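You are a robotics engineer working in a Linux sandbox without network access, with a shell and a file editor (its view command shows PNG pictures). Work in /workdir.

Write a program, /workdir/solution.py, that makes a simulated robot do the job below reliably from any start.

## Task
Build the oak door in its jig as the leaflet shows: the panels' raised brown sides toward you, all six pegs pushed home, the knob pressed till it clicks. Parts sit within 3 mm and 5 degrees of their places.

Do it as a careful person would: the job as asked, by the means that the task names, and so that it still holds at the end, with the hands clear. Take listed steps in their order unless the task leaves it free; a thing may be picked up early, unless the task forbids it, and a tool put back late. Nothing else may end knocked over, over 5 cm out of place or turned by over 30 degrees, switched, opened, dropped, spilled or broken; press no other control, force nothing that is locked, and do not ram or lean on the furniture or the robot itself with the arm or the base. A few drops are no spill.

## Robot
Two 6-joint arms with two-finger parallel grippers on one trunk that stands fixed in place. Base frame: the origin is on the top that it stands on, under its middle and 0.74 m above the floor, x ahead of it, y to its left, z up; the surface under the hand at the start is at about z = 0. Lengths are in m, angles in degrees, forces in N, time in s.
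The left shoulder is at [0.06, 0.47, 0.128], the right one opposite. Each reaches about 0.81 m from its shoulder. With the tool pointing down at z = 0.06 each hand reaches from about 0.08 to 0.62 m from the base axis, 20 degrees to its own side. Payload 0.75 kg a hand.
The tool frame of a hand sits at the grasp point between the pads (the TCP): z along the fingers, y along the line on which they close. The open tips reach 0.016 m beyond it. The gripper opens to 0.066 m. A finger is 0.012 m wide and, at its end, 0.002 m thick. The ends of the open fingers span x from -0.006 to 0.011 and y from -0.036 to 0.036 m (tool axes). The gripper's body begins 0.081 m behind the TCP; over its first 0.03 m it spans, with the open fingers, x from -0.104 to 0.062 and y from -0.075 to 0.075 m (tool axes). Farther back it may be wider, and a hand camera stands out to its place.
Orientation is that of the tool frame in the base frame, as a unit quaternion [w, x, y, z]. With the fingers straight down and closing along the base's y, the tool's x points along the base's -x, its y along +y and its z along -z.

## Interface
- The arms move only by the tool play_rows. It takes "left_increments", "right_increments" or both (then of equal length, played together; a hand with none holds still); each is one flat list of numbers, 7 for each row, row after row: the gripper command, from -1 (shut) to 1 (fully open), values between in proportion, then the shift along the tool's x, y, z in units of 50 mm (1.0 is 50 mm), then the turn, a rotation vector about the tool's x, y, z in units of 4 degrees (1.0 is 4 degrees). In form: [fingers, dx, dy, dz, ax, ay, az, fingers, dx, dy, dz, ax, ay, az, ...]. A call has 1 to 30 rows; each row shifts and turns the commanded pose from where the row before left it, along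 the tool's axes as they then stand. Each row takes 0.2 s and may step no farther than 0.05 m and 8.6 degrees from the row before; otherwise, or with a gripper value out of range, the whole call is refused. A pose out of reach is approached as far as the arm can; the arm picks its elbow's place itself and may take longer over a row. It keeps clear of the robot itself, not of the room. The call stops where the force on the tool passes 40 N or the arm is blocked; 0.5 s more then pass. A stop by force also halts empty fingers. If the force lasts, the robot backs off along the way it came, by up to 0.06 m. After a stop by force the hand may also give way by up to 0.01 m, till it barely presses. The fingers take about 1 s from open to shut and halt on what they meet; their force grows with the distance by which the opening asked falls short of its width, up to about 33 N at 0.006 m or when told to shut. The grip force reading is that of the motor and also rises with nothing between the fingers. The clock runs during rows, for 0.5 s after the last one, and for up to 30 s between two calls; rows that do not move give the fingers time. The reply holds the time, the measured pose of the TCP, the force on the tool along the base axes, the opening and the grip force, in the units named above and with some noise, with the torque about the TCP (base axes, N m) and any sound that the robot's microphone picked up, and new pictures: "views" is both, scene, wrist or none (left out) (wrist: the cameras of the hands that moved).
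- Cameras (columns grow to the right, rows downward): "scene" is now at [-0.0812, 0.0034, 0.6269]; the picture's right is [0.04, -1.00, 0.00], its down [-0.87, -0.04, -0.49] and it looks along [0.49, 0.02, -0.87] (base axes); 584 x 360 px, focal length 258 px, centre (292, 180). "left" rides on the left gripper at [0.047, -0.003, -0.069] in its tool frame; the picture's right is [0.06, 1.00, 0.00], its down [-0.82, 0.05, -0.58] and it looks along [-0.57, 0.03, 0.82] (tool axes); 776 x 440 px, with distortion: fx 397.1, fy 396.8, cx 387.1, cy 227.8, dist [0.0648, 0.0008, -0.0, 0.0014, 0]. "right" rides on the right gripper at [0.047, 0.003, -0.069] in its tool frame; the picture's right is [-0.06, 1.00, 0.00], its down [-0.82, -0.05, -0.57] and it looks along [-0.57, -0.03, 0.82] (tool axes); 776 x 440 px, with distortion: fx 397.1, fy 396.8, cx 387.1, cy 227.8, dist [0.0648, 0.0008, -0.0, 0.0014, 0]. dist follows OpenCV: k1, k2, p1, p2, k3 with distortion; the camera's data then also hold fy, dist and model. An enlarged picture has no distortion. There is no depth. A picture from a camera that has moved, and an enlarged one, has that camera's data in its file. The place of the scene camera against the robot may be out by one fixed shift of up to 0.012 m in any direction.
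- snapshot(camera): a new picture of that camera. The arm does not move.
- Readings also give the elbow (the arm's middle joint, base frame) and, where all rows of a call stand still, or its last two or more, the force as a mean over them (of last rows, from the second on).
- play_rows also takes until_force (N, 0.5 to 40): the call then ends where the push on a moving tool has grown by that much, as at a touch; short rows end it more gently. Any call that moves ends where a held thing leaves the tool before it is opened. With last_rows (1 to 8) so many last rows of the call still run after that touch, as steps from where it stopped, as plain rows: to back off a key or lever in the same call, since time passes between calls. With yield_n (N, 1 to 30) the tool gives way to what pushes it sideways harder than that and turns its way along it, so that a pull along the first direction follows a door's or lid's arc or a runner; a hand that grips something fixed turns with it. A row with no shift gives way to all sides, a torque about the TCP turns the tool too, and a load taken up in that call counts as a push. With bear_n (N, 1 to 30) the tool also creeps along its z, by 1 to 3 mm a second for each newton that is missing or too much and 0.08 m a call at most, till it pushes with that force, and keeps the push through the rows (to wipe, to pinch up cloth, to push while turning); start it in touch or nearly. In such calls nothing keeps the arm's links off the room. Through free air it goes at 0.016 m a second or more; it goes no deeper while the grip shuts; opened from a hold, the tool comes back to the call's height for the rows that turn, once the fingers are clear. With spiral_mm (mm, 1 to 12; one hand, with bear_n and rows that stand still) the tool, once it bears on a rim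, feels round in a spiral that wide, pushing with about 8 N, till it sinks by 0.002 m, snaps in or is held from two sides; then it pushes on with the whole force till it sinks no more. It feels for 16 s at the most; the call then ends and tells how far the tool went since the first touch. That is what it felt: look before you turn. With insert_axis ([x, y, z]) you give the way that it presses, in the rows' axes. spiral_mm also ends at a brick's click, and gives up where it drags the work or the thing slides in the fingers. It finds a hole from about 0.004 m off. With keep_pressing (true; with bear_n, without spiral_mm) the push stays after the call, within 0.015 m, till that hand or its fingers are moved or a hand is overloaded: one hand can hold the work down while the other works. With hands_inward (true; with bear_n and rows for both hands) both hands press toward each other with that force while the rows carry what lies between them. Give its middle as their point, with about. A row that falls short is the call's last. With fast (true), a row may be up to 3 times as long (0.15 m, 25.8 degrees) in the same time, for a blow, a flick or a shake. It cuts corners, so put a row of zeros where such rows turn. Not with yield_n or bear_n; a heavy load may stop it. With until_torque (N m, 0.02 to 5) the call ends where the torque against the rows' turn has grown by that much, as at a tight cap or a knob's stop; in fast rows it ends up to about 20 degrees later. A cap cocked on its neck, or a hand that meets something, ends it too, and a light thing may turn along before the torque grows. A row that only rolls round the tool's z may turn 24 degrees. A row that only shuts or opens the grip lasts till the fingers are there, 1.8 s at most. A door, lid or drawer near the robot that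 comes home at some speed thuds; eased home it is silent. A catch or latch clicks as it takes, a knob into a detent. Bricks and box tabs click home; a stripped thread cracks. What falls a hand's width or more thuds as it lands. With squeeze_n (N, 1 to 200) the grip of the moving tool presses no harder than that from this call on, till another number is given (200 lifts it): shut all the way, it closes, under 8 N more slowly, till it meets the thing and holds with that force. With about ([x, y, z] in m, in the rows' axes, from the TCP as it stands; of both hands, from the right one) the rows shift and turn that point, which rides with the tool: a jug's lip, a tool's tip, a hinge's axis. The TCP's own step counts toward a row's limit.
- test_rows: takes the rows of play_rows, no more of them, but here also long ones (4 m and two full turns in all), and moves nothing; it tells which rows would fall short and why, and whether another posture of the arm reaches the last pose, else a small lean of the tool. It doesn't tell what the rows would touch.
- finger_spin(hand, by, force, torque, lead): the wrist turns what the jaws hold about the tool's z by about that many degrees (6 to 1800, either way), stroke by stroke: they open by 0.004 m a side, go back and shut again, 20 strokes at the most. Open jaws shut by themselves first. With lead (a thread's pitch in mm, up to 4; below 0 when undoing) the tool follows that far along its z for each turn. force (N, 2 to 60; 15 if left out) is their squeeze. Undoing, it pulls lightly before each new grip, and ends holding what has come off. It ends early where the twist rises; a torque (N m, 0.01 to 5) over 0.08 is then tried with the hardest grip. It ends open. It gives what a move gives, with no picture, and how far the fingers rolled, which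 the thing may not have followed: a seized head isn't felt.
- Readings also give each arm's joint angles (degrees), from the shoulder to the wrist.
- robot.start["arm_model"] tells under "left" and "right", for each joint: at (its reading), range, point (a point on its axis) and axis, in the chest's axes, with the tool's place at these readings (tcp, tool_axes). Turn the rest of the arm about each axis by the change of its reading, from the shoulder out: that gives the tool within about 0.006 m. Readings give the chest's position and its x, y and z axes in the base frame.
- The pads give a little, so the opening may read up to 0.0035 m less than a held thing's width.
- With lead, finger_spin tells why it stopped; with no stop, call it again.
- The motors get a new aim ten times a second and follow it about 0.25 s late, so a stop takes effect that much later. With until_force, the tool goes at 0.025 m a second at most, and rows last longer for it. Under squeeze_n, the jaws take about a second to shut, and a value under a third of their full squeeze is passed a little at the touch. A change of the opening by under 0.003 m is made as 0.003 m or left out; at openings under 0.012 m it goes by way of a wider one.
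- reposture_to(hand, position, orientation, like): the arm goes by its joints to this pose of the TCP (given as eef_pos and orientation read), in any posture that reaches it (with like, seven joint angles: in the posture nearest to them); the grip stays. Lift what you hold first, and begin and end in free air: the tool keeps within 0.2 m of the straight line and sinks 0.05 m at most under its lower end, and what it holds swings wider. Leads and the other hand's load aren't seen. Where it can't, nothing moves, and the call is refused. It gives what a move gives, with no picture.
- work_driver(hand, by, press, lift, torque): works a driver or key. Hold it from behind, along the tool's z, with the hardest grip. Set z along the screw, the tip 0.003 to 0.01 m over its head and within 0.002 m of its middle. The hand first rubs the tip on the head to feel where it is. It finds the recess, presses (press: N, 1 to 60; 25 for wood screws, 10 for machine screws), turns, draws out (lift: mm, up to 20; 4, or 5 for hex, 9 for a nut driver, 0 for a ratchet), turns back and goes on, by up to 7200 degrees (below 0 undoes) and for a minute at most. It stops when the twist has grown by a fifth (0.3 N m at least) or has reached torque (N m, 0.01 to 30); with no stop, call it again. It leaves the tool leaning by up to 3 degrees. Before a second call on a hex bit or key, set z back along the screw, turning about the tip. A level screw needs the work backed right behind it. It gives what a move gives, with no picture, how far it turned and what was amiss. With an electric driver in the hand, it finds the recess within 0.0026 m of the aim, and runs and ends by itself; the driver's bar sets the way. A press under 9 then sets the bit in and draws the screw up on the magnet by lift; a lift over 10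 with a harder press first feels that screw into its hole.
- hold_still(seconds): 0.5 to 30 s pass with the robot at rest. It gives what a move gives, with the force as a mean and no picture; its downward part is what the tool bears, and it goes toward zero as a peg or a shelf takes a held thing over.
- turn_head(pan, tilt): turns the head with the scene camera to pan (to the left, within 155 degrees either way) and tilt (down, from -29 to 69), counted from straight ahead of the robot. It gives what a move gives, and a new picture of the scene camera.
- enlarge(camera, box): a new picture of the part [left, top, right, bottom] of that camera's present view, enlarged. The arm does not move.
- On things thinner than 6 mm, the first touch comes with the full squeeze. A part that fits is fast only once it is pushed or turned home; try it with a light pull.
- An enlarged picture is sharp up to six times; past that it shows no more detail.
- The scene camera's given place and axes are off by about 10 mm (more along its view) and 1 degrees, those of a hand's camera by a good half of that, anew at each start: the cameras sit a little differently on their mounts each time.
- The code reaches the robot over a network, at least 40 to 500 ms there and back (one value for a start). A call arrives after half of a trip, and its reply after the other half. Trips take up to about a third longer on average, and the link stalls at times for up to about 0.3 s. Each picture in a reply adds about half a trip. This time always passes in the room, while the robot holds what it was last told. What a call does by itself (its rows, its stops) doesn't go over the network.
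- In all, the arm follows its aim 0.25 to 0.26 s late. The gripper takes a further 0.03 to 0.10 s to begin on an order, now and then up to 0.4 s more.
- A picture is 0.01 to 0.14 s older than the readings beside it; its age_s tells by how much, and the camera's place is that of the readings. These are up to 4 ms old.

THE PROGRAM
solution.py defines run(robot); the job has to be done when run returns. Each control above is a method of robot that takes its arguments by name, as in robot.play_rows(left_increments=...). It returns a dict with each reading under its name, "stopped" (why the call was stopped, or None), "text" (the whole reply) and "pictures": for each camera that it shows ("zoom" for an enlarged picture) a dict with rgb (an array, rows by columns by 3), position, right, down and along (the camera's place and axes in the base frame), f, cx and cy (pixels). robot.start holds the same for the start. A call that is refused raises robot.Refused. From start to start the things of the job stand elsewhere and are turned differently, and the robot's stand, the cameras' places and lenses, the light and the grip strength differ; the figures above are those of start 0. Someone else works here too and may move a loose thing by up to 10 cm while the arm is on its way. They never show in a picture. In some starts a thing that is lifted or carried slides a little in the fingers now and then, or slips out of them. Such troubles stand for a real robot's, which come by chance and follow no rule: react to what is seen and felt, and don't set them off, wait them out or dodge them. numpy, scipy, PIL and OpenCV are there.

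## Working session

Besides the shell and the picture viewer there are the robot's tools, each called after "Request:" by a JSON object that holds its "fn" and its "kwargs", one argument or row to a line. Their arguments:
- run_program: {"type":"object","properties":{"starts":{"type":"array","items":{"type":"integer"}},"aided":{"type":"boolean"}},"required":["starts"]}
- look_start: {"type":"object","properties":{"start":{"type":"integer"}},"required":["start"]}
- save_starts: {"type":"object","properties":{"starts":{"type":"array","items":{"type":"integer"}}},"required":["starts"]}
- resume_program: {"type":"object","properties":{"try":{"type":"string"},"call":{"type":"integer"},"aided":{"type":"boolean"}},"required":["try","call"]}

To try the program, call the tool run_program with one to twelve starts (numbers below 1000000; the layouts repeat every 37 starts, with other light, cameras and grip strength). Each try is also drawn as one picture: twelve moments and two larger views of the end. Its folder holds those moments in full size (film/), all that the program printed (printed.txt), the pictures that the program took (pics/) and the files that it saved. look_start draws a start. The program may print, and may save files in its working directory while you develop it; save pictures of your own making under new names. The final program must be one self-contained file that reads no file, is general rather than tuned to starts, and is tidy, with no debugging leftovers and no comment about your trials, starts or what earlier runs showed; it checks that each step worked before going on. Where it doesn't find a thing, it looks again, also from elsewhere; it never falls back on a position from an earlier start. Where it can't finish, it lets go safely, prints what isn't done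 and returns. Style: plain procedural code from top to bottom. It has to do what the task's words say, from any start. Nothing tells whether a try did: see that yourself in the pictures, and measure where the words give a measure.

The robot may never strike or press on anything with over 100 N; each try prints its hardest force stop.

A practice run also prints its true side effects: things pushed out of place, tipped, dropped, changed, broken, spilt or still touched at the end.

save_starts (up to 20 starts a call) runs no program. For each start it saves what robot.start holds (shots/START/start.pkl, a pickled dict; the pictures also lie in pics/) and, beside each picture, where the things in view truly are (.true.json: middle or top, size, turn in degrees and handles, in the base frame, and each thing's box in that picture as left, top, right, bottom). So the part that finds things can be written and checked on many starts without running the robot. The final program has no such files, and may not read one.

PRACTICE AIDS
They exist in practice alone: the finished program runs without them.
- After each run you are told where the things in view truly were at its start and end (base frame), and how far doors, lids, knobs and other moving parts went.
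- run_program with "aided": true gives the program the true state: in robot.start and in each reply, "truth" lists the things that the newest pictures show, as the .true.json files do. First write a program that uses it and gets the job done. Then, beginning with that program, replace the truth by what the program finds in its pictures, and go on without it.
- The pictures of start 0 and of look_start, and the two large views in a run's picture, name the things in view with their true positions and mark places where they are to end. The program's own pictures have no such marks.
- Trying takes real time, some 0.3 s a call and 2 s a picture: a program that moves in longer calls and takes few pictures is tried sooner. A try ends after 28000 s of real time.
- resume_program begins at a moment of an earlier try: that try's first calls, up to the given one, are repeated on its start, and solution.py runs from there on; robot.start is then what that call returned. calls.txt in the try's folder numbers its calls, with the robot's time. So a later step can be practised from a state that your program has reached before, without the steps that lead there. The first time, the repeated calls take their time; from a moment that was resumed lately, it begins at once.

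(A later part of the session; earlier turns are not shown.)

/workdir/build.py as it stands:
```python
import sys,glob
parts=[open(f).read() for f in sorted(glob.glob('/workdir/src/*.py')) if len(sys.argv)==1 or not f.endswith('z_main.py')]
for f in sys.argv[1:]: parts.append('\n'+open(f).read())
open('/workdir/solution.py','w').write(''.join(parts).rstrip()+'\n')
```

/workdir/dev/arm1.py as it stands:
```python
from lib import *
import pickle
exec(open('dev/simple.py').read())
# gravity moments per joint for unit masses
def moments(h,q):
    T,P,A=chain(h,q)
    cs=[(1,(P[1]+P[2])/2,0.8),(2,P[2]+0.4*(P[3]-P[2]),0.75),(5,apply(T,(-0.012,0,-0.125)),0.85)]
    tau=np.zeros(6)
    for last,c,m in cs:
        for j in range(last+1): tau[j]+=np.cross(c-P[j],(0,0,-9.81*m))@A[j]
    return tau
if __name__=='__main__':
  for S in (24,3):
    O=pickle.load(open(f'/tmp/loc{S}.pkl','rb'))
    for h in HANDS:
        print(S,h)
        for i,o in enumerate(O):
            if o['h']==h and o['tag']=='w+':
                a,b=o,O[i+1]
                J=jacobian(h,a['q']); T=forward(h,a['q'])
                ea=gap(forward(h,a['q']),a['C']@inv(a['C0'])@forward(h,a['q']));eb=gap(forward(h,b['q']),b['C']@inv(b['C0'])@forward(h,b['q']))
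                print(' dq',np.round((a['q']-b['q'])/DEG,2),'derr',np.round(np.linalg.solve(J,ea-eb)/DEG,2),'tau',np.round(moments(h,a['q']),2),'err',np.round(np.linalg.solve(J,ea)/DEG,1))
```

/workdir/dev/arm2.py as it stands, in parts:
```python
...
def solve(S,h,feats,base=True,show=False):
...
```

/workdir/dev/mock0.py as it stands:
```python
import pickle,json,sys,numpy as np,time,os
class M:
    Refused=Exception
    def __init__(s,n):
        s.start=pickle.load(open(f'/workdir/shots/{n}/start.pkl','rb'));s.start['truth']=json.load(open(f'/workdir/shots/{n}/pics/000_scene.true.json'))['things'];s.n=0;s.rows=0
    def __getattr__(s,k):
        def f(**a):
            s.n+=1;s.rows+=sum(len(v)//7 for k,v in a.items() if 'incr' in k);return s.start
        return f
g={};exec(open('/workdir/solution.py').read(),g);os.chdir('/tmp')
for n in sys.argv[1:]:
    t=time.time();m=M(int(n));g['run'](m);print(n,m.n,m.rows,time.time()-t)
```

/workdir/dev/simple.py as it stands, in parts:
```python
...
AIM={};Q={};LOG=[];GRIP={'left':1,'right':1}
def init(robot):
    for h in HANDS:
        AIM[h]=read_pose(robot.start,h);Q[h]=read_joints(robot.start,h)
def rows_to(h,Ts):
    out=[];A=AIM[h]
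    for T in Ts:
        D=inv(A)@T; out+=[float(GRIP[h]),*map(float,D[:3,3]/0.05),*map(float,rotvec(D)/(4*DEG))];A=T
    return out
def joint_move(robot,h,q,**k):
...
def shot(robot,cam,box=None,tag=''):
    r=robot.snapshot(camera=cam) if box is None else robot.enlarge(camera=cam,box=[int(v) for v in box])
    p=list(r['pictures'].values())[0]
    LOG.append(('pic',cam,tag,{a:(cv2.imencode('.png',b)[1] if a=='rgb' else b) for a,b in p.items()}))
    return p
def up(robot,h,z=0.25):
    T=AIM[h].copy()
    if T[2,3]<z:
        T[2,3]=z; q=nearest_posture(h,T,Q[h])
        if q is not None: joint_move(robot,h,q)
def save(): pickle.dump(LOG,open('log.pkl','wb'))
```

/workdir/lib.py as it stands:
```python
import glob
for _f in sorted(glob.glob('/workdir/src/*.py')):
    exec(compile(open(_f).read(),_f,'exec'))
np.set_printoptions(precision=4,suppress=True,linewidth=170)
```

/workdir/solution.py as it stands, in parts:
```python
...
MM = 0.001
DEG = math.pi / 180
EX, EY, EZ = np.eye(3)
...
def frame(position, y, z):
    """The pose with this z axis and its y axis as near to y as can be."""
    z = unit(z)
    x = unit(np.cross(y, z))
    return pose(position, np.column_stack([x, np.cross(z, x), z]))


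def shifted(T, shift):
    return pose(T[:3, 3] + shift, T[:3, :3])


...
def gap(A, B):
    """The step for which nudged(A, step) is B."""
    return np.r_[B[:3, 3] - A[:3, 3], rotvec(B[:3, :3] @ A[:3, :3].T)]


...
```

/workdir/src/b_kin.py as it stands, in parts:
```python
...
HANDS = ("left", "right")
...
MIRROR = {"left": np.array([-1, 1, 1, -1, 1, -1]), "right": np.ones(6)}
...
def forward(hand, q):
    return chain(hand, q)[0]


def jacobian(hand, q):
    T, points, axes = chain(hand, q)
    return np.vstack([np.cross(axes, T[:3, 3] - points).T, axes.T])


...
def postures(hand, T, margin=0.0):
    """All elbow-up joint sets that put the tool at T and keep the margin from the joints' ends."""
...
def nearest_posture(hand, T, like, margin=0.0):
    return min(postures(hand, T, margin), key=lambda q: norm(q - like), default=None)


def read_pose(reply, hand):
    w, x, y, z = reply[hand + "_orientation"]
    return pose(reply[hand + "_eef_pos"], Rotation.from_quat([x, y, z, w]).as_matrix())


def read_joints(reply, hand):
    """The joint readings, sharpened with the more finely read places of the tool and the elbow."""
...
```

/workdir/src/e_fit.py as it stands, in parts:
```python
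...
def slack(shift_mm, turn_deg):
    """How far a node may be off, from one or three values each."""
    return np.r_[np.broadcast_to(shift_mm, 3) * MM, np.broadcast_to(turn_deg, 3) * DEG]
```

View /workdir/v/a.png

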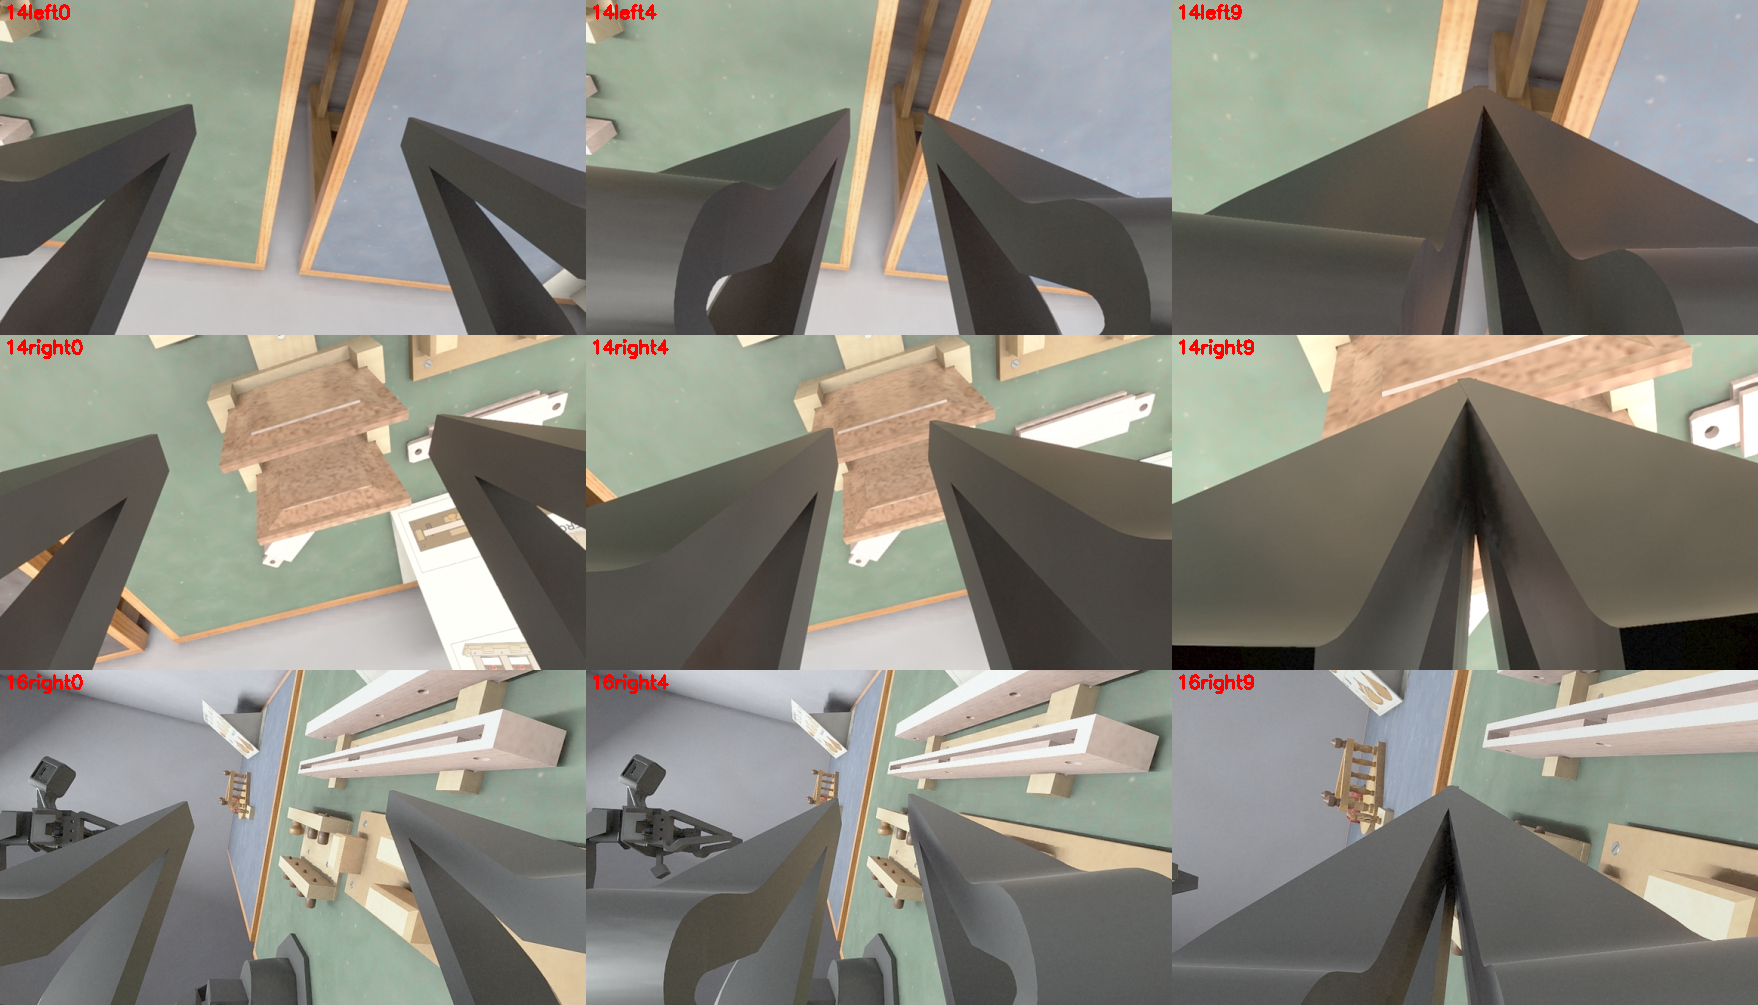

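```bash
cd /workdir && ./py - <<'E'
from arm1 import *
for S in (24,3,14,16,18):
    L=pickle.load(open(f'runs/008_start{S}/log.pkl','rb'))
    prev=None;n=0
    for i,e in enumerate(L):
        if e[0]=='move' and len(e)>4:
            q=read_joints(e[3],e[1]);d=(e[2]-q)/DEG
            if np.abs(d).max()>3.5:
                n+=1
                if n<4: print(S,i,e[1],'way',[np.round(w/DEG).astype(int).tolist() for w in e[4]],'got',np.round(q/DEG).astype(int),e[3]['stopped'])
    print(S,'bad',n)
E
grep -n -i -E "short|reach|posture|clear" runs/008_start16/calls.txt | head -5; head -c 600 runs/008_start16/calls.txt
```

```text
24 bad 0
3 bad 0
14 bad 0
16 231 right way [[78, 23, 81, 132, -75, 21], [63, 28, 63, -39, 112, -75], [64, 30, 64, -44, 113, -72]] got [ 72  28  77  52  63 -29] None
16 233 right way [[64, 30, 64, -44, 113, -72], [65, 30, 64, -44, 112, -74], [67, 31, 65, -46, 111, -79], [67, 31, 65, -46, 111, -79], [77, 34, 67, -54, 107, -95], [78, 35, 68, -55, 106, -98]] got [ 72  53  15  31  98 -29] None
16 235 right way [[78, 35, 68, -55, 106, -98], [72, 31, 67, -36, 80, -100]] got [ 72  31  65  17  44 -29] None
16 bad 26
18 bad 0
1 2.4 s play_rows
2 4.0 s play_rows
3 6.1 s play_rows
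4 7.3 s turn_head
5 10.8 s play_rows
6 10.8 s enlarge
7 16.4 s play_rows
8 16.4 s enlarge
9 21.2 s play_rows
10 21.3 s enlarge
11 25.6 s play_rows
12 25.6 s enlarge
13 29.9 s play_rows
14 29.9 s enlarge
15 31.3 s play_rows
16 31.4 s enlarge
17 32.8 s play_rows
18 32.9 s enlarge
19 37.7 s play_rows
20 37.8 s enlarge
21 43.6 s play_rows
22 43.7 s enlarge
23 47.9 s play_rows
24 48.0 s enlarge
25 51.1 s play_rows
26 51.2 s enlarge
27 55.0 s play_rows
28 55.1 s enlarge
29 56.5 s play_rows
30 56.6 s enlarge
31 58.0 s play_rows
32 58.0 s enlarge
3
```

```bash
cd /workdir && ./py - <<'E'
from arm1 import *
import cv2
rows=[]
for S in (24,3,14,18):
    L=[e for e in pickle.load(open(f'runs/008_start{S}/log.pkl','rb')) if e[0]=='move' and len(e)>4]
    for h in HANDS:
        M=[e for e in L if e[1]==h]
        if S==24 and h=='right':
            i0=[i for i,e in enumerate(M) if abs(abs(e[4][-1][0]-e[4][-2][0])-0.3*DEG)<1e-6][0]
            s=np.sign(M[i0][4][-1]-M[i0][4][-2]);q0=M[i0-1][2]
            for e in M[i0-1:i0+14]: print(np.round(((e[2]-q0)*s)[0]/DEG,2),np.round((read_joints(e[3],h)-q0)*s/DEG,2),e[3][h+'_ft_force'])
            print(s,moments(h,q0))
        X=[];Y=[];D=[]
        for e in M:
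            d=e[4][-1]-e[4][-2];X.append(moments(h,e[2]));Y.append((e[2]-read_joints(e[3],h))/DEG);D.append(np.where(np.abs(d)>2.4*DEG,np.sign(d),0))
        X,Y,D=map(np.array,(X,Y,D));out=[]
        for j in range(6):
            k=D[:,j]!=0;A=np.column_stack([np.ones(k.sum()),X[k,j],D[k,j],D[k,j]*np.abs(X[k,j])])
            c=np.linalg.solve(A.T@A+np.diag([.01,.01,0,.01]),A.T@Y[k,j]);out.append(f'{np.round(c,2)}~{np.std(Y[k,j]-A@c):.2f}')
        print(S,h,*out)
E
```

```text
24 left [-0.15  0.    0.08  0.  ]~0.20 [ 0.35 -0.14  0.71  0.02]~0.36 [-0.26  0.16  1.34 -0.3 ]~0.34 [-0.12  0.93  0.62 -1.92]~0.69 [-0.3  -0.04  0.18 -0.13]~0.29 [-0.1  -3.01  0.18 -0.78]~0.67
-0.0 [-0.36 -1.03 -0.5  -0.09  0.28  0.15] [0.9, 5.0, 0.6]
0.3 [-0.01 -0.98 -0.01  0.31  0.38  0.17] [1.6, 5.8, -0.3]
0.6 [ 0.26 -0.91  0.31  0.86  0.79  0.31] [1.6, 6.2, -0.5]
0.9 [ 0.66 -0.66  0.46  0.87  1.01  0.66] [2.5, 5.8, -1.2]
0.6 [ 0.52 -0.63  0.48  0.8   0.99  0.45] [0.2, 5.2, -0.1]
0.3 [ 0.24 -0.56  0.53  0.78  0.83  0.34] [0.0, 0.7, -1.4]
-0.0 [ 0.01 -0.61  0.21  0.19  0.59  0.25] [-1.0, -1.3, -1.7]
-0.3 [-0.33 -0.57  0.17  0.15  0.33 -0.36] [-0.5, -2.8, -0.9]
-0.6 [-0.57 -0.56 -0.17 -0.23 -0.22 -0.65] [0.2, -2.6, -0.5]
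-0.9 [-0.89 -0.55 -0.4  -0.55 -0.54 -0.97] [-1.2, -3.0, -1.3]
-1.2 [-1.17 -0.6  -0.81 -0.9  -0.67 -0.96] [-0.9, -5.6, -1.0]
-1.5 [-1.56 -0.79 -0.89 -0.92 -0.98 -1.45] [0.0, -4.5, -0.1]
-1.8 [-1.9  -1.19 -1.29 -1.22 -1.28 -1.85] [-1.4, -6.4, -0.4]
-2.1 [-2.08 -1.51 -1.63 -1.59 -1.74 -2.34] [-1.6, -5.1, 0.9]
-2.4 [-2.42 -1.88 -1.87 -1.82 -1.77 -2.37] [-0.6, -5.7, -0.5]
[-1. -1.  1. -1.  1. -1.] [ 0.      5.6268  3.2819  0.3808 -0.0616 -0.0354]
24 right [-0.01  0.    0.06  0.  ]~0.21 [ 0.25 -0.11  0.62  0.05]~0.21 [ 1.12 -0.32 -0.25  0.16]~0.23 [-0.05  0.44  0.24 -0.42]~0.30 [-0.17  0.02  0.18  0.38]~0.19 [0.09 0.51 0.09 1.51]~0.36
3 left [0.01 0.   0.03 0.  ]~0.33 [ 0.52 -0.14  0.9  -0.02]~0.27 [-1.17  0.35  1.41 -0.36]~0.36 [0.06 1.1  0.1  0.47]~0.34 [-0.    0.35  0.17  0.08]~0.32 [-0.04  0.55  0.22  0.22]~0.46
3 right [-0.07  0.    0.05  0.  ]~0.34 [ 0.3  -0.1   0.28  0.1 ]~0.25 [-0.48  0.13  0.23  0.05]~0.24 [ 0.    0.62  0.28 -0.69]~0.24 [-0.06  0.11  0.23 -0.22]~0.22 [-0.06  3.99  0.27  2.5 ]~0.36
14 left [-0.19  0.    0.02  0.  ]~0.35 [ 0.55 -0.07  0.74  0.01]~0.32 [ 1.16 -0.5  -0.25  0.22]~0.34 [ 0.33  0.45  0.47 -1.18]~0.56 [0.08 0.87 0.27 0.4 ]~0.33 [-0.51  5.43  0.02  4.42]~0.59
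14 right [-0.01  0.    0.14  0.  ]~0.17 [ 0.16 -0.14  0.47  0.05]~0.26 [-0.08  0.09  0.08  0.05]~0.32 [0.11 0.69 0.1  0.43]~0.34 [-0.21 -0.23  0.23 -0.11]~0.27 [0.06 2.06 0.12 2.15]~0.20
18 left [-0.1   0.    0.02  0.  ]~0.26 [ 0.5  -0.13  0.91 -0.01]~0.30 [-0.25  0.11  0.09  0.11]~0.27 [ 0.09  0.07  0.3  -0.53]~0.39 [-0.17 -0.24  0.28 -0.61]~0.29 [-0.11 -0.    0.34 -2.49]~0.39
18 right [0.15 0.   0.06 0.  ]~0.38 [ 0.32 -0.1   0.48  0.07]~0.26 [ 2.65 -0.84 -0.29  0.18]~0.22 [-0.13  1.53  0.14  0.11]~0.36 [0.   0.05 0.03 1.36]~0.21 [0.2  2.9  0.18 1.72]~0.49
```

```bash
cd /workdir && cat > dev/collect3.py <<'E'
def quat(T):
    x,y,z,w=Rotation.from_matrix(T[:3,:3]).as_quat();return [float(w),float(x),float(y),float(z)]
def seven(h,q): return [float(v) for v in np.insert(q*MIRROR[h]/DEG,2,0)]
def rec(tag,h,r):
    LOG.append((tag,h,AIM[h].copy(),{a:b for a,b in r.items() if a not in('pictures',)}));return r
def rep(robot,h,q,tag='rep'):
    T=forward(h,q);r=robot.reposture_to(hand=h,position=[float(v) for v in T[:3,3]],orientation=quat(T),like=seven(h,q));AIM[h]=T;Q[h]=q
    return rec(tag,h,r)
def step(robot,h,Ts,tag,**k):
    r=robot.play_rows(**{h+'_increments':rows_to(h,Ts)},views='none',**k);AIM[h]=Ts[-1];return rec(tag,h,r)
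def run(robot):
    init(robot)
    park={'left':np.array([10,-25,105,0,95,0])*DEG,'right':np.array([-10,-25,105,0,95,0])*DEG}
    for h in HANDS: up(robot,h,0.26); joint_move(robot,h,park[h])
    LOG.clear()
    r=robot.turn_head(pan=0,tilt=56)
    K=np.array([t for t in r['truth'] if 'door knob' in t['name']][0]['centre'])-(0.006,0.403,0.029);K[2]=0
    try:
      for h in HANDS:
        rep(robot,h,park[h],'rep same')
        rep(robot,h,park[h]+0.01,'rep small')
        T=frame(K+(0,0.0,0.10),EY,-EZ)
        q=postures(h,T)[0]
        rep(robot,h,postures(h,shifted(T,(0,0,0.15)))[0],'rep far');rep(robot,h,q,'rep down')
        for i in range(4): step(robot,h,[T],'still')
        rec('hold',h,robot.hold_still(seconds=3))
        for a in range(3):
            for i in list(range(1,13))+list(range(11,-13,-1))+list(range(-11,1)): step(robot,h,[shifted(T,np.eye(3)[a]*i*0.001)],f'stair{a}')
        GRIP[h]=-1
        step(robot,h,[shifted(T,(0,0,-0.025)),shifted(T,(0,0,-0.05))]+[shifted(T,(0,0,-0.05))]*3,'down')
        LOG.append(('test',h,AIM[h],robot.test_rows(**{h+'_increments':[-1.,0,0,0.1,0,0,0, -1.,0,0,20.,0,0,0]})))
        step(robot,h,[shifted(T,(0,0,-0.05-0.004*i)) for i in range(1,14)],'touch',until_force=6)
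        for i in range(2): step(robot,h,[AIM[h]],'after')
        step(robot,h,[shifted(AIM[h],(0,0,0.02))],'up20')
        step(robot,h,[shifted(AIM[h],(0,0,0.02))],'up20')
        T1=shifted(T,(0,0,-0.05));rep(robot,h,postures(h,T1)[0],'rep back')
        for i in range(1,24):
            r=step(robot,h,[shifted(T1,(0,0,-0.01-0.002*i))]*3,'press')
            if i%4==0: shot(robot,h,(0,0,776,440),'w')
            if r['stopped'] or r[h+'_ft_force'][2]>30: break
        rep(robot,h,postures(h,T1)[0],'rep back')
        step(robot,h,[AIM[h]]*15,'bear',bear_n=8)
        step(robot,h,[AIM[h]]*5,'bear',bear_n=8)
        for i in range(2): step(robot,h,[AIM[h]],'after')
        step(robot,h,[shifted(AIM[h],(0,0,0.02))],'up20')
        step(robot,h,[shifted(AIM[h],(0,0,0.02))],'up20')
        GRIP[h]=1
        rep(robot,h,postures(h,shifted(T,(0,0,0.15)))[0]);rep(robot,h,park[h])
    except Exception as e: print('EXC',repr(e))
    save()
E
python3 build.py dev/simple.py dev/collect3.py && ./py 100 dev/mock0.py 24 2>&1 | tail -3
```

```text
EXC IndexError('list index out of range')
24 7 44 0.015495538711547852
```

Request:
{"fn": "run_program", "kwargs": {
  "starts": [24,18],
  "aided": true
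}}

```text
start 24: the program ran to its end; ended at 15 s after 7 calls; force stops 0; side effects: none; picture: runs/009_start24/film.png
truly, at the start (base frame, m): plain door stile middle [0.45, 0.17, 0.031], turned -90.0 degrees; knob stile middle [0.51, 0.17, 0.031], turned -90.0 degrees; end rail middle [0.194, -0.085, 0.01], turned 23.0 degrees; double-grooved rail middle [0.187, -0.257, 0.01], turned -29.0 degrees; end rail middle [0.487, -0.264, 0.01], turned 44.0 degrees; raised door panel middle [0.358, -0.35, 0.08], turned -90.0 degrees; raised door panel middle [0.433, -0.35, 0.08], turned -90.0 degrees; walnut peg middle [0.277, 0.248, 0.03], turned -90.0 degrees; walnut peg middle [0.277, 0.292, 0.03], turned -90.0 degrees; walnut peg middle [0.277, 0.338, 0.03], turned -90.0 degrees; walnut peg middle [0.277, 0.383, 0.03], turned -90.0 degrees; walnut peg middle [0.367, 0.247, 0.03], turned -90.0 degrees; walnut peg middle [0.367, 0.293, 0.03], turned -90.0 degrees; door knob middle [0.356, 0.383, 0.029], turned -90.0 degrees; door leaflet middle [0.68, -0.079, 0.133], turned -90.0 degrees
truly, at the end (base frame, m): plain door stile middle [0.45, 0.17, 0.031], turned -90.0 degrees; knob stile middle [0.51, 0.17, 0.031], turned -90.0 degrees; end rail middle [0.194, -0.085, 0.01], turned 23.0 degrees; double-grooved rail middle [0.187, -0.257, 0.01], turned -29.0 degrees; end rail middle [0.487, -0.264, 0.01], turned 44.0 degrees; raised door panel middle [0.358, -0.35, 0.08], turned -90.0 degrees; raised door panel middle [0.433, -0.35, 0.08], turned -90.0 degrees; walnut peg middle [0.277, 0.248, 0.03], turned -90.0 degrees; walnut peg middle [0.277, 0.292, 0.03], turned -90.0 degrees; walnut peg middle [0.277, 0.338, 0.03], turned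 -90.0 degrees; walnut peg middle [0.277, 0.383, 0.03], turned -90.0 degrees; walnut peg middle [0.367, 0.247, 0.03], turned -90.0 degrees; walnut peg middle [0.367, 0.293, 0.03], turned -90.0 degrees; door knob middle [0.356, 0.383, 0.029], turned -90.0 degrees
EXC IndexError('list index out of range')

start 18: the program ran to its end; ended at 15 s after 7 calls; force stops 0; side effects: none; picture: runs/009_start18/film.png
truly, at the start (base frame, m): plain door stile middle [0.4, 0.17, 0.031], turned -90.0 degrees; knob stile middle [0.46, 0.17, 0.031], turned -90.0 degrees; end rail middle [0.454, -0.207, 0.01], turned -171.0 degrees; double-grooved rail middle [0.07, -0.267, 0.01], turned 14.0 degrees; end rail middle [0.433, -0.436, 0.01], turned 136.0 degrees; raised door panel middle [0.308, -0.35, 0.08], turned -90.0 degrees; raised door panel middle [0.383, -0.35, 0.08], turned -90.0 degrees; walnut peg middle [0.227, 0.248, 0.03], turned -90.0 degrees; walnut peg middle [0.227, 0.292, 0.03], turned -90.0 degrees; walnut peg middle [0.227, 0.338, 0.03], turned -90.0 degrees; walnut peg middle [0.227, 0.383, 0.03], turned -90.0 degrees; walnut peg middle [0.317, 0.247, 0.03], turned -90.0 degrees; walnut peg middle [0.317, 0.293, 0.03], turned -90.0 degrees; door knob middle [0.306, 0.383, 0.029], turned -90.0 degrees; door leaflet middle [0.616, -0.084, 0.133], turned -87.0 degrees
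truly, at the end (base frame, m): plain door stile middle [0.4, 0.17, 0.031], turned -90.0 degrees; knob stile middle [0.46, 0.17, 0.031], turned -90.0 degrees; end rail middle [0.454, -0.207, 0.01], turned -171.0 degrees; double-grooved rail middle [0.07, -0.267, 0.01], turned 14.0 degrees; end rail middle [0.433, -0.436, 0.01], turned 136.0 degrees; raised door panel middle [0.308, -0.35, 0.08], turned -90.0 degrees; raised door panel middle [0.383, -0.35, 0.08], turned -90.0 degrees; walnut peg middle [0.227, 0.248, 0.03], turned -90.0 degrees; walnut peg middle [0.227, 0.292, 0.03], turned -90.0 degrees; walnut peg middle [0.227, 0.338, 0.03], turned -90.0 degrees; walnut peg middle [0.227, 0.383, 0.03], turned -90.0 degrees; walnut peg middle [0.317, 0.247, 0.03], turned -90.0 degrees; walnut peg middle [0.317, 0.293, 0.03], turned -90.0 degrees; door knob middle [0.306, 0.383, 0.029], turned -90.0 degrees
EXC IndexError('list index out of range')
```

```bash
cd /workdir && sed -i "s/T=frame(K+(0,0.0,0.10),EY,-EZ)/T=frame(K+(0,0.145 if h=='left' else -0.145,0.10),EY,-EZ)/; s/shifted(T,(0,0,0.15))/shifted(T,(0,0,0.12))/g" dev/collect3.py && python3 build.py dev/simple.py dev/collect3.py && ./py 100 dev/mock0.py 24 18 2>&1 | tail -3
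```

```text
24 401 574 0.12405228614807129
18 401 574 0.11777687072753906
```

Request:
{"fn": "run_program", "kwargs": {
  "starts": [24,18],
  "aided": true
}}

```text
start 24: the program ran to its end; ended at 409 s after 376 calls; force stops 0; side effects: none; picture: runs/010_start24/film.png
truly, at the start (base frame, m): plain door stile middle [0.45, 0.17, 0.031], turned -90.0 degrees; knob stile middle [0.51, 0.17, 0.031], turned -90.0 degrees; end rail middle [0.194, -0.085, 0.01], turned 23.0 degrees; double-grooved rail middle [0.187, -0.257, 0.01], turned -29.0 degrees; end rail middle [0.487, -0.264, 0.01], turned 44.0 degrees; raised door panel middle [0.358, -0.35, 0.08], turned -90.0 degrees; raised door panel middle [0.433, -0.35, 0.08], turned -90.0 degrees; walnut peg middle [0.277, 0.248, 0.03], turned -90.0 degrees; walnut peg middle [0.277, 0.292, 0.03], turned -90.0 degrees; walnut peg middle [0.277, 0.338, 0.03], turned -90.0 degrees; walnut peg middle [0.277, 0.383, 0.03], turned -90.0 degrees; walnut peg middle [0.367, 0.247, 0.03], turned -90.0 degrees; walnut peg middle [0.367, 0.293, 0.03], turned -90.0 degrees; door knob middle [0.356, 0.383, 0.029], turned -90.0 degrees; door leaflet middle [0.68, -0.079, 0.133], turned -90.0 degrees
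truly, at the end (base frame, m): plain door stile middle [0.45, 0.17, 0.031], turned -90.0 degrees; knob stile middle [0.51, 0.17, 0.031], turned -90.0 degrees; end rail middle [0.194, -0.085, 0.01], turned 23.0 degrees; double-grooved rail middle [0.187, -0.257, 0.01], turned -29.0 degrees; end rail middle [0.487, -0.264, 0.01], turned 44.0 degrees; raised door panel middle [0.358, -0.35, 0.08], turned -90.0 degrees; raised door panel middle [0.433, -0.35, 0.08], turned -90.0 degrees; walnut peg middle [0.277, 0.248, 0.03], turned -90.0 degrees; walnut peg middle [0.277, 0.292, 0.03], turned -90.0 degrees; walnut peg middle [0.277, 0.338, 0.03], turned -90.0 degrees; walnut peg middle [0.277, 0.383, 0.03], turned -90.0 degrees; walnut peg middle [0.367, 0.247, 0.03], turned -90.0 degrees; walnut peg middle [0.367, 0.293, 0.03], turned -90.0 degrees; door knob middle [0.356, 0.383, 0.029], turned -90.0 degrees

start 18: the program ran to its end; ended at 402 s after 372 calls; force stops 0; side effects: none; picture: runs/010_start18/film.png
truly, at the start (base frame, m): plain door stile middle [0.4, 0.17, 0.031], turned -90.0 degrees; knob stile middle [0.46, 0.17, 0.031], turned -90.0 degrees; end rail middle [0.454, -0.207, 0.01], turned -171.0 degrees; double-grooved rail middle [0.07, -0.267, 0.01], turned 14.0 degrees; end rail middle [0.433, -0.436, 0.01], turned 136.0 degrees; raised door panel middle [0.308, -0.35, 0.08], turned -90.0 degrees; raised door panel middle [0.383, -0.35, 0.08], turned -90.0 degrees; walnut peg middle [0.227, 0.248, 0.03], turned -90.0 degrees; walnut peg middle [0.227, 0.292, 0.03], turned -90.0 degrees; walnut peg middle [0.227, 0.338, 0.03], turned -90.0 degrees; walnut peg middle [0.227, 0.383, 0.03], turned -90.0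 degrees; walnut peg middle [0.317, 0.247, 0.03], turned -90.0 degrees; walnut peg middle [0.317, 0.293, 0.03], turned -90.0 degrees; door knob middle [0.306, 0.383, 0.029], turned -90.0 degrees; door leaflet middle [0.616, -0.084, 0.133], turned -87.0 degrees
truly, at the end (base frame, m): plain door stile middle [0.4, 0.17, 0.031], turned -90.0 degrees; knob stile middle [0.46, 0.17, 0.031], turned -90.0 degrees; end rail middle [0.454, -0.207, 0.01], turned -171.0 degrees; double-grooved rail middle [0.07, -0.267, 0.01], turned 14.0 degrees; end rail middle [0.433, -0.436, 0.01], turned 136.0 degrees; raised door panel middle [0.308, -0.35, 0.08], turned -90.0 degrees; raised door panel middle [0.383, -0.35, 0.08], turned -90.0 degrees; walnut peg middle [0.227, 0.248, 0.03], turned -90.0 degrees; walnut peg middle [0.227, 0.292, 0.03], turned -90.0 degrees; walnut peg middle [0.227, 0.338, 0.03], turned -90.0 degrees; walnut peg middle [0.227, 0.383, 0.03], turned -90.0 degrees; walnut peg middle [0.317, 0.247, 0.03], turned -90.0 degrees; walnut peg middle [0.317, 0.293, 0.03], turned -90.0 degrees; door knob middle [0.306, 0.383, 0.029], turned -90.0 degrees
```

```bash
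cd /workdir && ./py - <<'E'
from arm1 import *
import matplotlib
E
./py - <<'E'
from arm1 import *
L=pickle.load(open('runs/010_start24/log.pkl','rb'));t=0
for e in L:
    if e[0]=='pic' or e[1]!='right': continue
    r=e[3]
    if e[0]=='test': print(r['text']);continue
    dt=r['time']-t;t=r['time']
    if e[0].startswith('stair'): continue
    T=read_pose(r,'right');g=gap(e[2],T)
    txt=[l for l in r['text'].split('\n') if not l.startswith(('left','right','time','chest','head'))]
    print(f"{e[0]:9s} {dt:4.1f} z={T[2,3]/MM:6.1f} err",np.round(g/slack(1,1),1),r['right_ft_force'],r['stopped'] or '',' '.join(txt)[:260])
# plot staircases
W=np.full((4*240,1800,3),255,np.uint8)
for k,(S,h) in enumerate([(S,h) for S in (24,18) for h in HANDS]):
    M=[e for e in pickle.load(open(f'runs/010_start{S}/log.pkl','rb')) if e[0].startswith('stair') and e[1]==h]
    qc=np.array([nearest_posture(h,e[2],read_joints(e[3],h)) for e in M]);q=np.array([read_joints(e[3],h) for e in M])
    for j in range(6):
        for a in range(3):
            s=slice(a*48,a*48+48);P=np.column_stack([150+300*j+(qc[s,j]-qc[-1,j])/DEG*50,120+240*k-(q[s,j]-qc[-1,j])/DEG*50])
            cv2.polylines(W,[(P*16).astype(np.int32)],False,[(0,0,255),(0,160,0),(255,0,0)][a],1,cv2.LINE_AA,4)
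        cv2.line(W,(50+300*j,220+240*k),(250+300*j,20+240*k),(180,180,180))
cv2.imwrite('v/a.png',W)
E
```

```text
rep same  215.1 z= 277.5 err [-1.3 -0.1 -0.6  0.1  0.  -0.1] [-1.6, -0.8, 0.0]  
rep small  1.0 z= 273.8 err [-0.3 -0.8  1.3 -0.1 -0.3 -0.1] [0.0, -0.9, 1.5]  
rep far    2.1 z= 215.3 err [-1.7 -2.7 -4.7 -0.8  0.9  0.2] [-4.1, -4.2, -2.7]  
rep down   1.4 z=  99.8 err [-0.7  0.1 -0.2 -0.5  0.3  0.3] [0.0, 0.0, 2.8]  
still      1.0 z=  98.7 err [-1.  -0.2 -1.3 -0.5  0.3  0.3] [1.1, 0.8, 2.4]  
still      0.9 z=  98.4 err [-1.1 -0.3 -1.6 -0.5  0.3  0.3] [0.0, -0.2, 2.7]  
still      1.0 z=  97.9 err [-1.  -0.3 -2.1 -0.5  0.5  0.3] [-0.2, -0.2, 1.9]  
still      1.0 z=  97.7 err [-1.1 -0.4 -2.3 -0.6  0.5  0.3] [0.1, 0.3, 2.4]  
hold       3.8 z=  96.9 err [-1.2 -0.8 -3.1 -0.6  0.5  0.3] [-0.3, -1.1, 1.4]  
down       1.8 z=  48.4 err [-0.6 -0.2 -1.6 -0.   0.1  0.2] [0.9, 0.5, 2.6]  
right hand would fall short: row 2 (row 2: joint 2 at its end (1 is at the shoulder); short by 0.656 m and 0.0 degrees; no clear posture reaches the last pose from here)
touch      2.5 z=  30.6 err [-1.5 -1.  32.6 -0.2  0.3  0.2] [-0.9, -1.9, -0.3] stopped in row 7 (right hand): the force on the tool changed by as much as was asked; the commanded pose now lies on the row's line, as far along as the tool got stopped in row 7 (right hand): the force on the tool changed by as much as was asked; the commanded pose now lies on the row's line, as far along as the tool got
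after      0.9 z=  30.6 err [-2.8 -2.4 32.6 -0.7  0.7  0.2] [-3.2, -3.7, -0.3]  
after      1.0 z=  30.8 err [-2.7 -2.3 32.8 -0.7  0.7  0.2] [-3.4, -2.8, -0.4]  
up20       1.0 z=  37.6 err [-4.5 -4.6 19.6 -1.9  1.9  0.1] [0.3, -0.2, -3.7]  
up20       1.0 z=  57.9 err [-3.8 -3.9 19.9 -1.9  1.9  0.1] [-0.2, 0.4, -4.5]  
rep back   1.1 z=  49.7 err [-0.6 -0.4 -0.3 -0.2  0.2  0.2] [0.8, 1.5, 2.2]  
press      1.4 z=  36.6 err [-1.1 -0.7 -1.4 -0.2  0.3  0.2] [0.2, 0.1, 2.6]  
press      1.3 z=  34.5 err [-0.8 -0.6 -1.5 -0.2  0.3  0.2] [-0.3, -0.4, 1.4]  
press      1.4 z=  33.3 err [-0.8 -0.2 -0.7 -0.2  0.3  0.2] [1.3, 0.8, 2.7]  
press      1.4 z=  31.1 err [-0.5 -0.2 -0.9 -0.2  0.3  0.2] [1.1, -0.9, 2.1]  
press      1.8 z=  29.9 err [-0.8 -0.3 -0.1 -0.1  0.2  0.2] [-0.2, 1.3, 10.2]  
press      1.4 z=  29.9 err [-0.8 -0.3  1.9 -0.1  0.2  0.2] [-1.1, -0.3, 15.3]  
press      1.4 z=  29.8 err [-0.8 -0.3  3.8 -0.1  0.2  0.2] [-1.5, -2.3, 20.0]  
press      1.4 z=  29.8 err [-0.8 -0.3  5.8 -0.   0.1  0.3] [-3.5, -2.5, 20.9]  
press      1.8 z=  29.8 err [-0.8 -0.3  7.8  0.1 -0.   0.3] [-4.9, -4.0, 24.6]  
press      1.4 z=  29.8 err [-0.9 -0.4  9.8  0.2 -0.   0.3] [-6.0, -5.7, 27.2]  
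press      1.4 z=  29.7 err [-0.9 -0.4 11.7  0.2 -0.1  0.3] [-7.3, -6.5, 31.0]  
rep back   1.0 z=  35.1 err [ -4.   -4.3 -14.9  -1.4   1.4   0.3] [-0.9, -1.1, -2.2]  
bear       3.8 z=  30.4 err [ -0.7  -0.3 -19.6  -0.1   0.2   0.3] [-0.2, 0.6, 7.1]  
bear       1.8 z=  30.3 err [ -0.7  -0.3 -19.7  -0.1   0.2   0.3] [-1.1, 0.2, 11.0]  
after      1.0 z=  30.3 err [ -0.7  -0.3 -19.7   0.    0.2   0.3] [-0.7, 0.6, 11.1]  
after      1.0 z=  30.3 err [ -0.7  -0.3 -19.7   0.    0.2   0.3] [-0.4, 0.2, 10.9]  
up20       1.0 z=  33.6 err [ -3.9  -4.1 -36.4  -1.4   1.5   0.3] [-0.6, -0.8, -2.7]  
up20       0.9 z=  48.6 err [ -4.2  -4.4 -41.4  -1.9   1.9   0.2] [1.2, 0.5, -4.5]  
rep        1.5 z= 198.9 err [  1.7   0.5 -21.1  -1.9   1.9   0.1] [0.8, 1.3, -2.9]  
rep        2.1 z= 273.2 err [ 4.8 -0.1 -4.9  0.3  1.   0.2] [4.1, -0.5, 1.9]  Traceback (most recent call last):
  File "<stdin>", line 2, in <module>
ModuleNotFoundError: No module named 'matplotlib'
```

View /workdir/v/a.png

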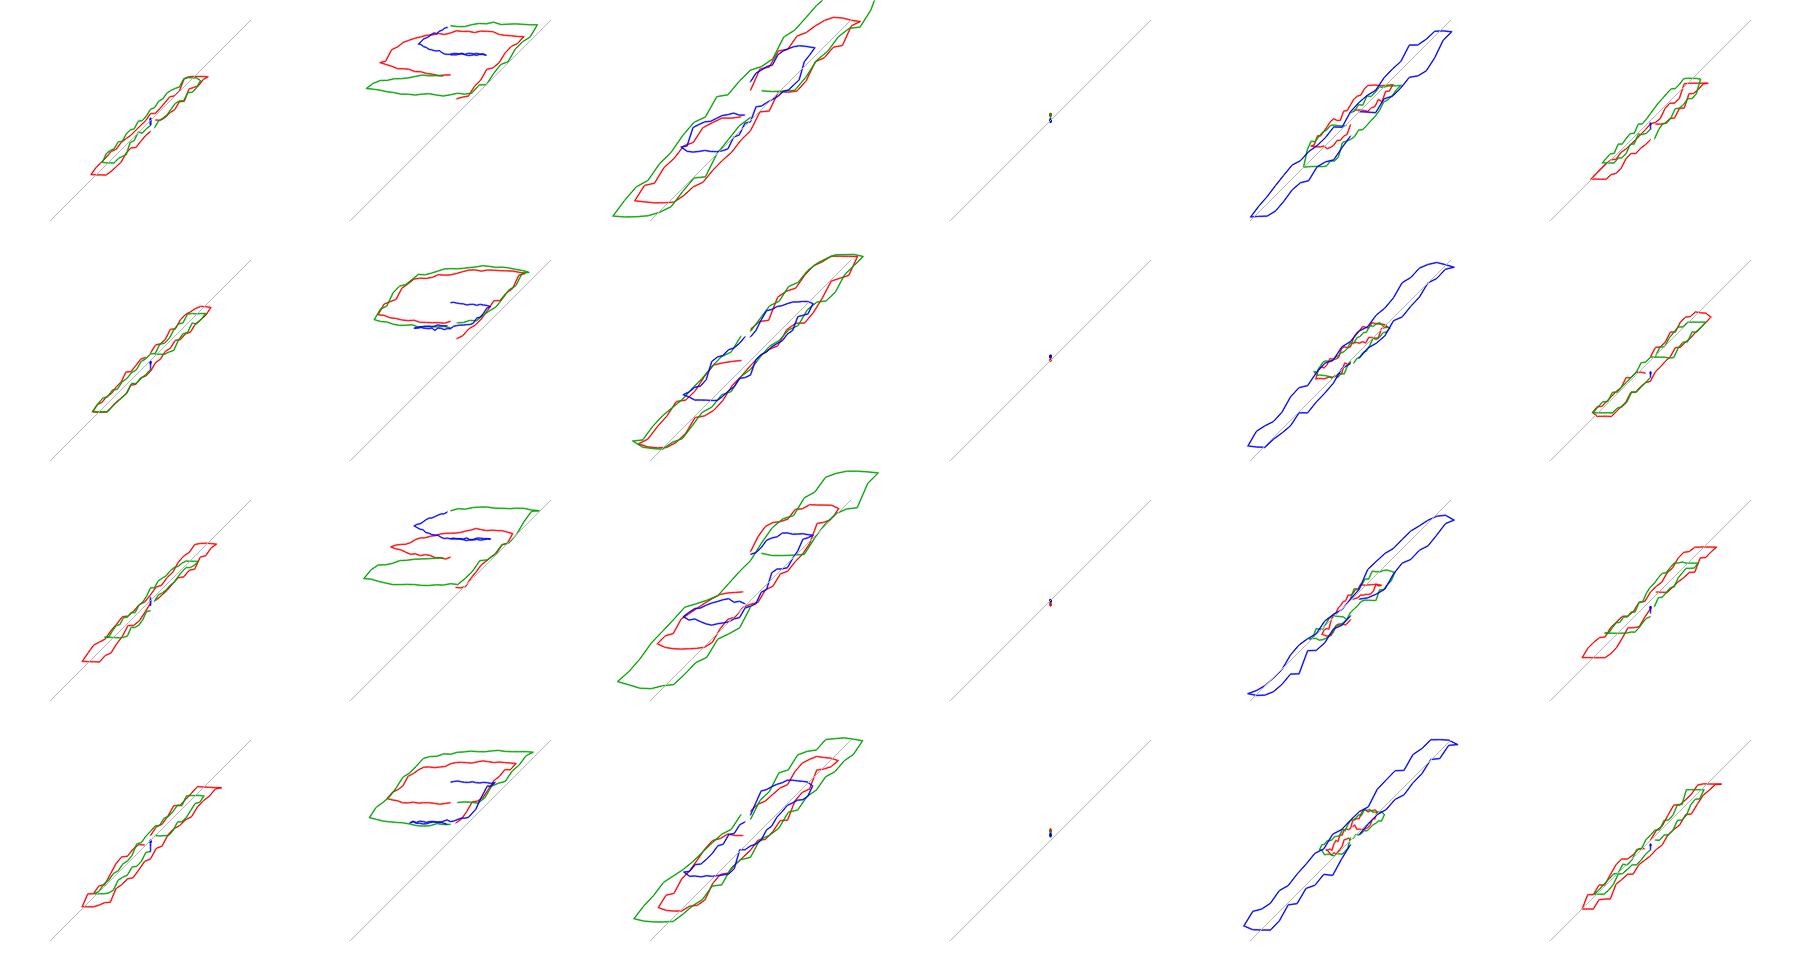

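```bash
cd /workdir && ./py - <<'E'
from arm1 import *
from scipy.optimize import least_squares
for S in (24,3,14,18):
    L=[e for e in pickle.load(open(f'runs/008_start{S}/log.pkl','rb')) if e[0]=='move' and len(e)>4]
    for h in HANDS:
        M=[e for e in L if e[1]==h and np.abs(e[4][-1]-e[4][-2]).max()>2*DEG and abs(e[2][4])>0.3]
        X=np.array([moments(h,e[2]) for e in M]);Y=np.array([e[2]-read_joints(e[3],h) for e in M])/DEG
        d=np.array([e[4][-1]-e[4][-2] for e in M]);D=np.where(np.abs(d)>2.4*DEG,np.sign(d),0)
        G=[]
        for e in M:
            T=forward(h,e[2]);p=T[:3,3]-(0.3,0,0.2)
            A=np.eye(6);A[:3,3:]=-np.cross(np.eye(3),p).T*-1*-1
            A[:3,3:]=np.column_stack([np.cross(v,p) for v in np.eye(3)])
            G.append(np.linalg.solve(jacobian(h,e[2]),A)*slack(1,1)/DEG)
        G=np.array(G)
        def res(x):
            c=x[6:].reshape(4,6)
            return (Y+G@x[:6]-(c[0]+c[1]*X+D*(c[2]+c[3]*np.abs(X))))*np.abs(D)
        r=least_squares(lambda x:np.r_[res(x).ravel()/0.1,x[6:12]/0.02,x[12:18]/0.3,x[24:]/0.1,x[:6]/[5,5,5,1,1,1]],np.zeros(30),loss='soft_l1')
        c=r.x[6:].reshape(4,6)
        print(S,h[0],'sag/Nm',np.round(c[1],2),'d',np.round(c[2],2),'d/Nm',np.round(c[3],2),'res',np.round(res(r.x).std(0),2))
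E
```

```text
24 l sag/Nm [ 0.   -0.16 -0.13 -0.68 -0.27  0.04] d [0.12 0.8  0.23 0.11 0.29 0.11] d/Nm [ 0.    0.01  0.07  0.03  0.04 -0.01] res [0.14 0.27 0.18 0.23 0.14 0.28]
24 r sag/Nm [ 0.   -0.15 -0.08 -0.51 -0.22 -0.13] d [0.1  0.74 0.36 0.13 0.23 0.17] d/Nm [-0.    0.04 -0.01  0.03  0.01  0.  ] res [0.1  0.2  0.18 0.12 0.18 0.17]
3 l sag/Nm [-0.   -0.19 -0.09 -0.53 -0.43 -0.11] d [0.13 0.79 0.31 0.13 0.14 0.21] d/Nm [-0.    0.01 -0.01  0.07  0.    0.  ] res [0.18 0.26 0.29 0.14 0.23 0.21]
3 r sag/Nm [ 0.   -0.17 -0.08 -0.26 -0.25  0.03] d [0.17 0.36 0.22 0.13 0.24 0.25] d/Nm [ 0.    0.09  0.06 -0.03  0.01  0.  ] res [0.16 0.18 0.19 0.16 0.17 0.23]
14 l sag/Nm [ 0.   -0.17 -0.02 -0.21 -0.25 -0.05] d [0.16 0.87 0.33 0.22 0.24 0.2 ] d/Nm [ 0.   -0.    0.03 -0.08  0.06  0.  ] res [0.12 0.31 0.32 0.16 0.22 0.22]
14 r sag/Nm [ 0.   -0.17 -0.11 -0.49 -0.39  0.08] d [0.14 0.41 0.27 0.18 0.27 0.18] d/Nm [-0.    0.07  0.03  0.03 -0.01  0.01] res [0.13 0.19 0.26 0.17 0.2  0.19]
18 l sag/Nm [-0.   -0.18 -0.08 -0.69 -0.24 -0.25] d [0.12 0.9  0.36 0.13 0.16 0.22] d/Nm [-0.   -0.    0.04  0.07 -0.01 -0.01] res [0.13 0.27 0.23 0.11 0.21 0.18]
18 r sag/Nm [ 0.   -0.2  -0.08 -0.37 -0.45  0.16] d [0.21 0.54 0.55 0.18 0.14 0.12] d/Nm [-0.    0.07 -0.07  0.02  0.12  0.01] res [0.15 0.24 0.23 0.14 0.19 0.27]
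```

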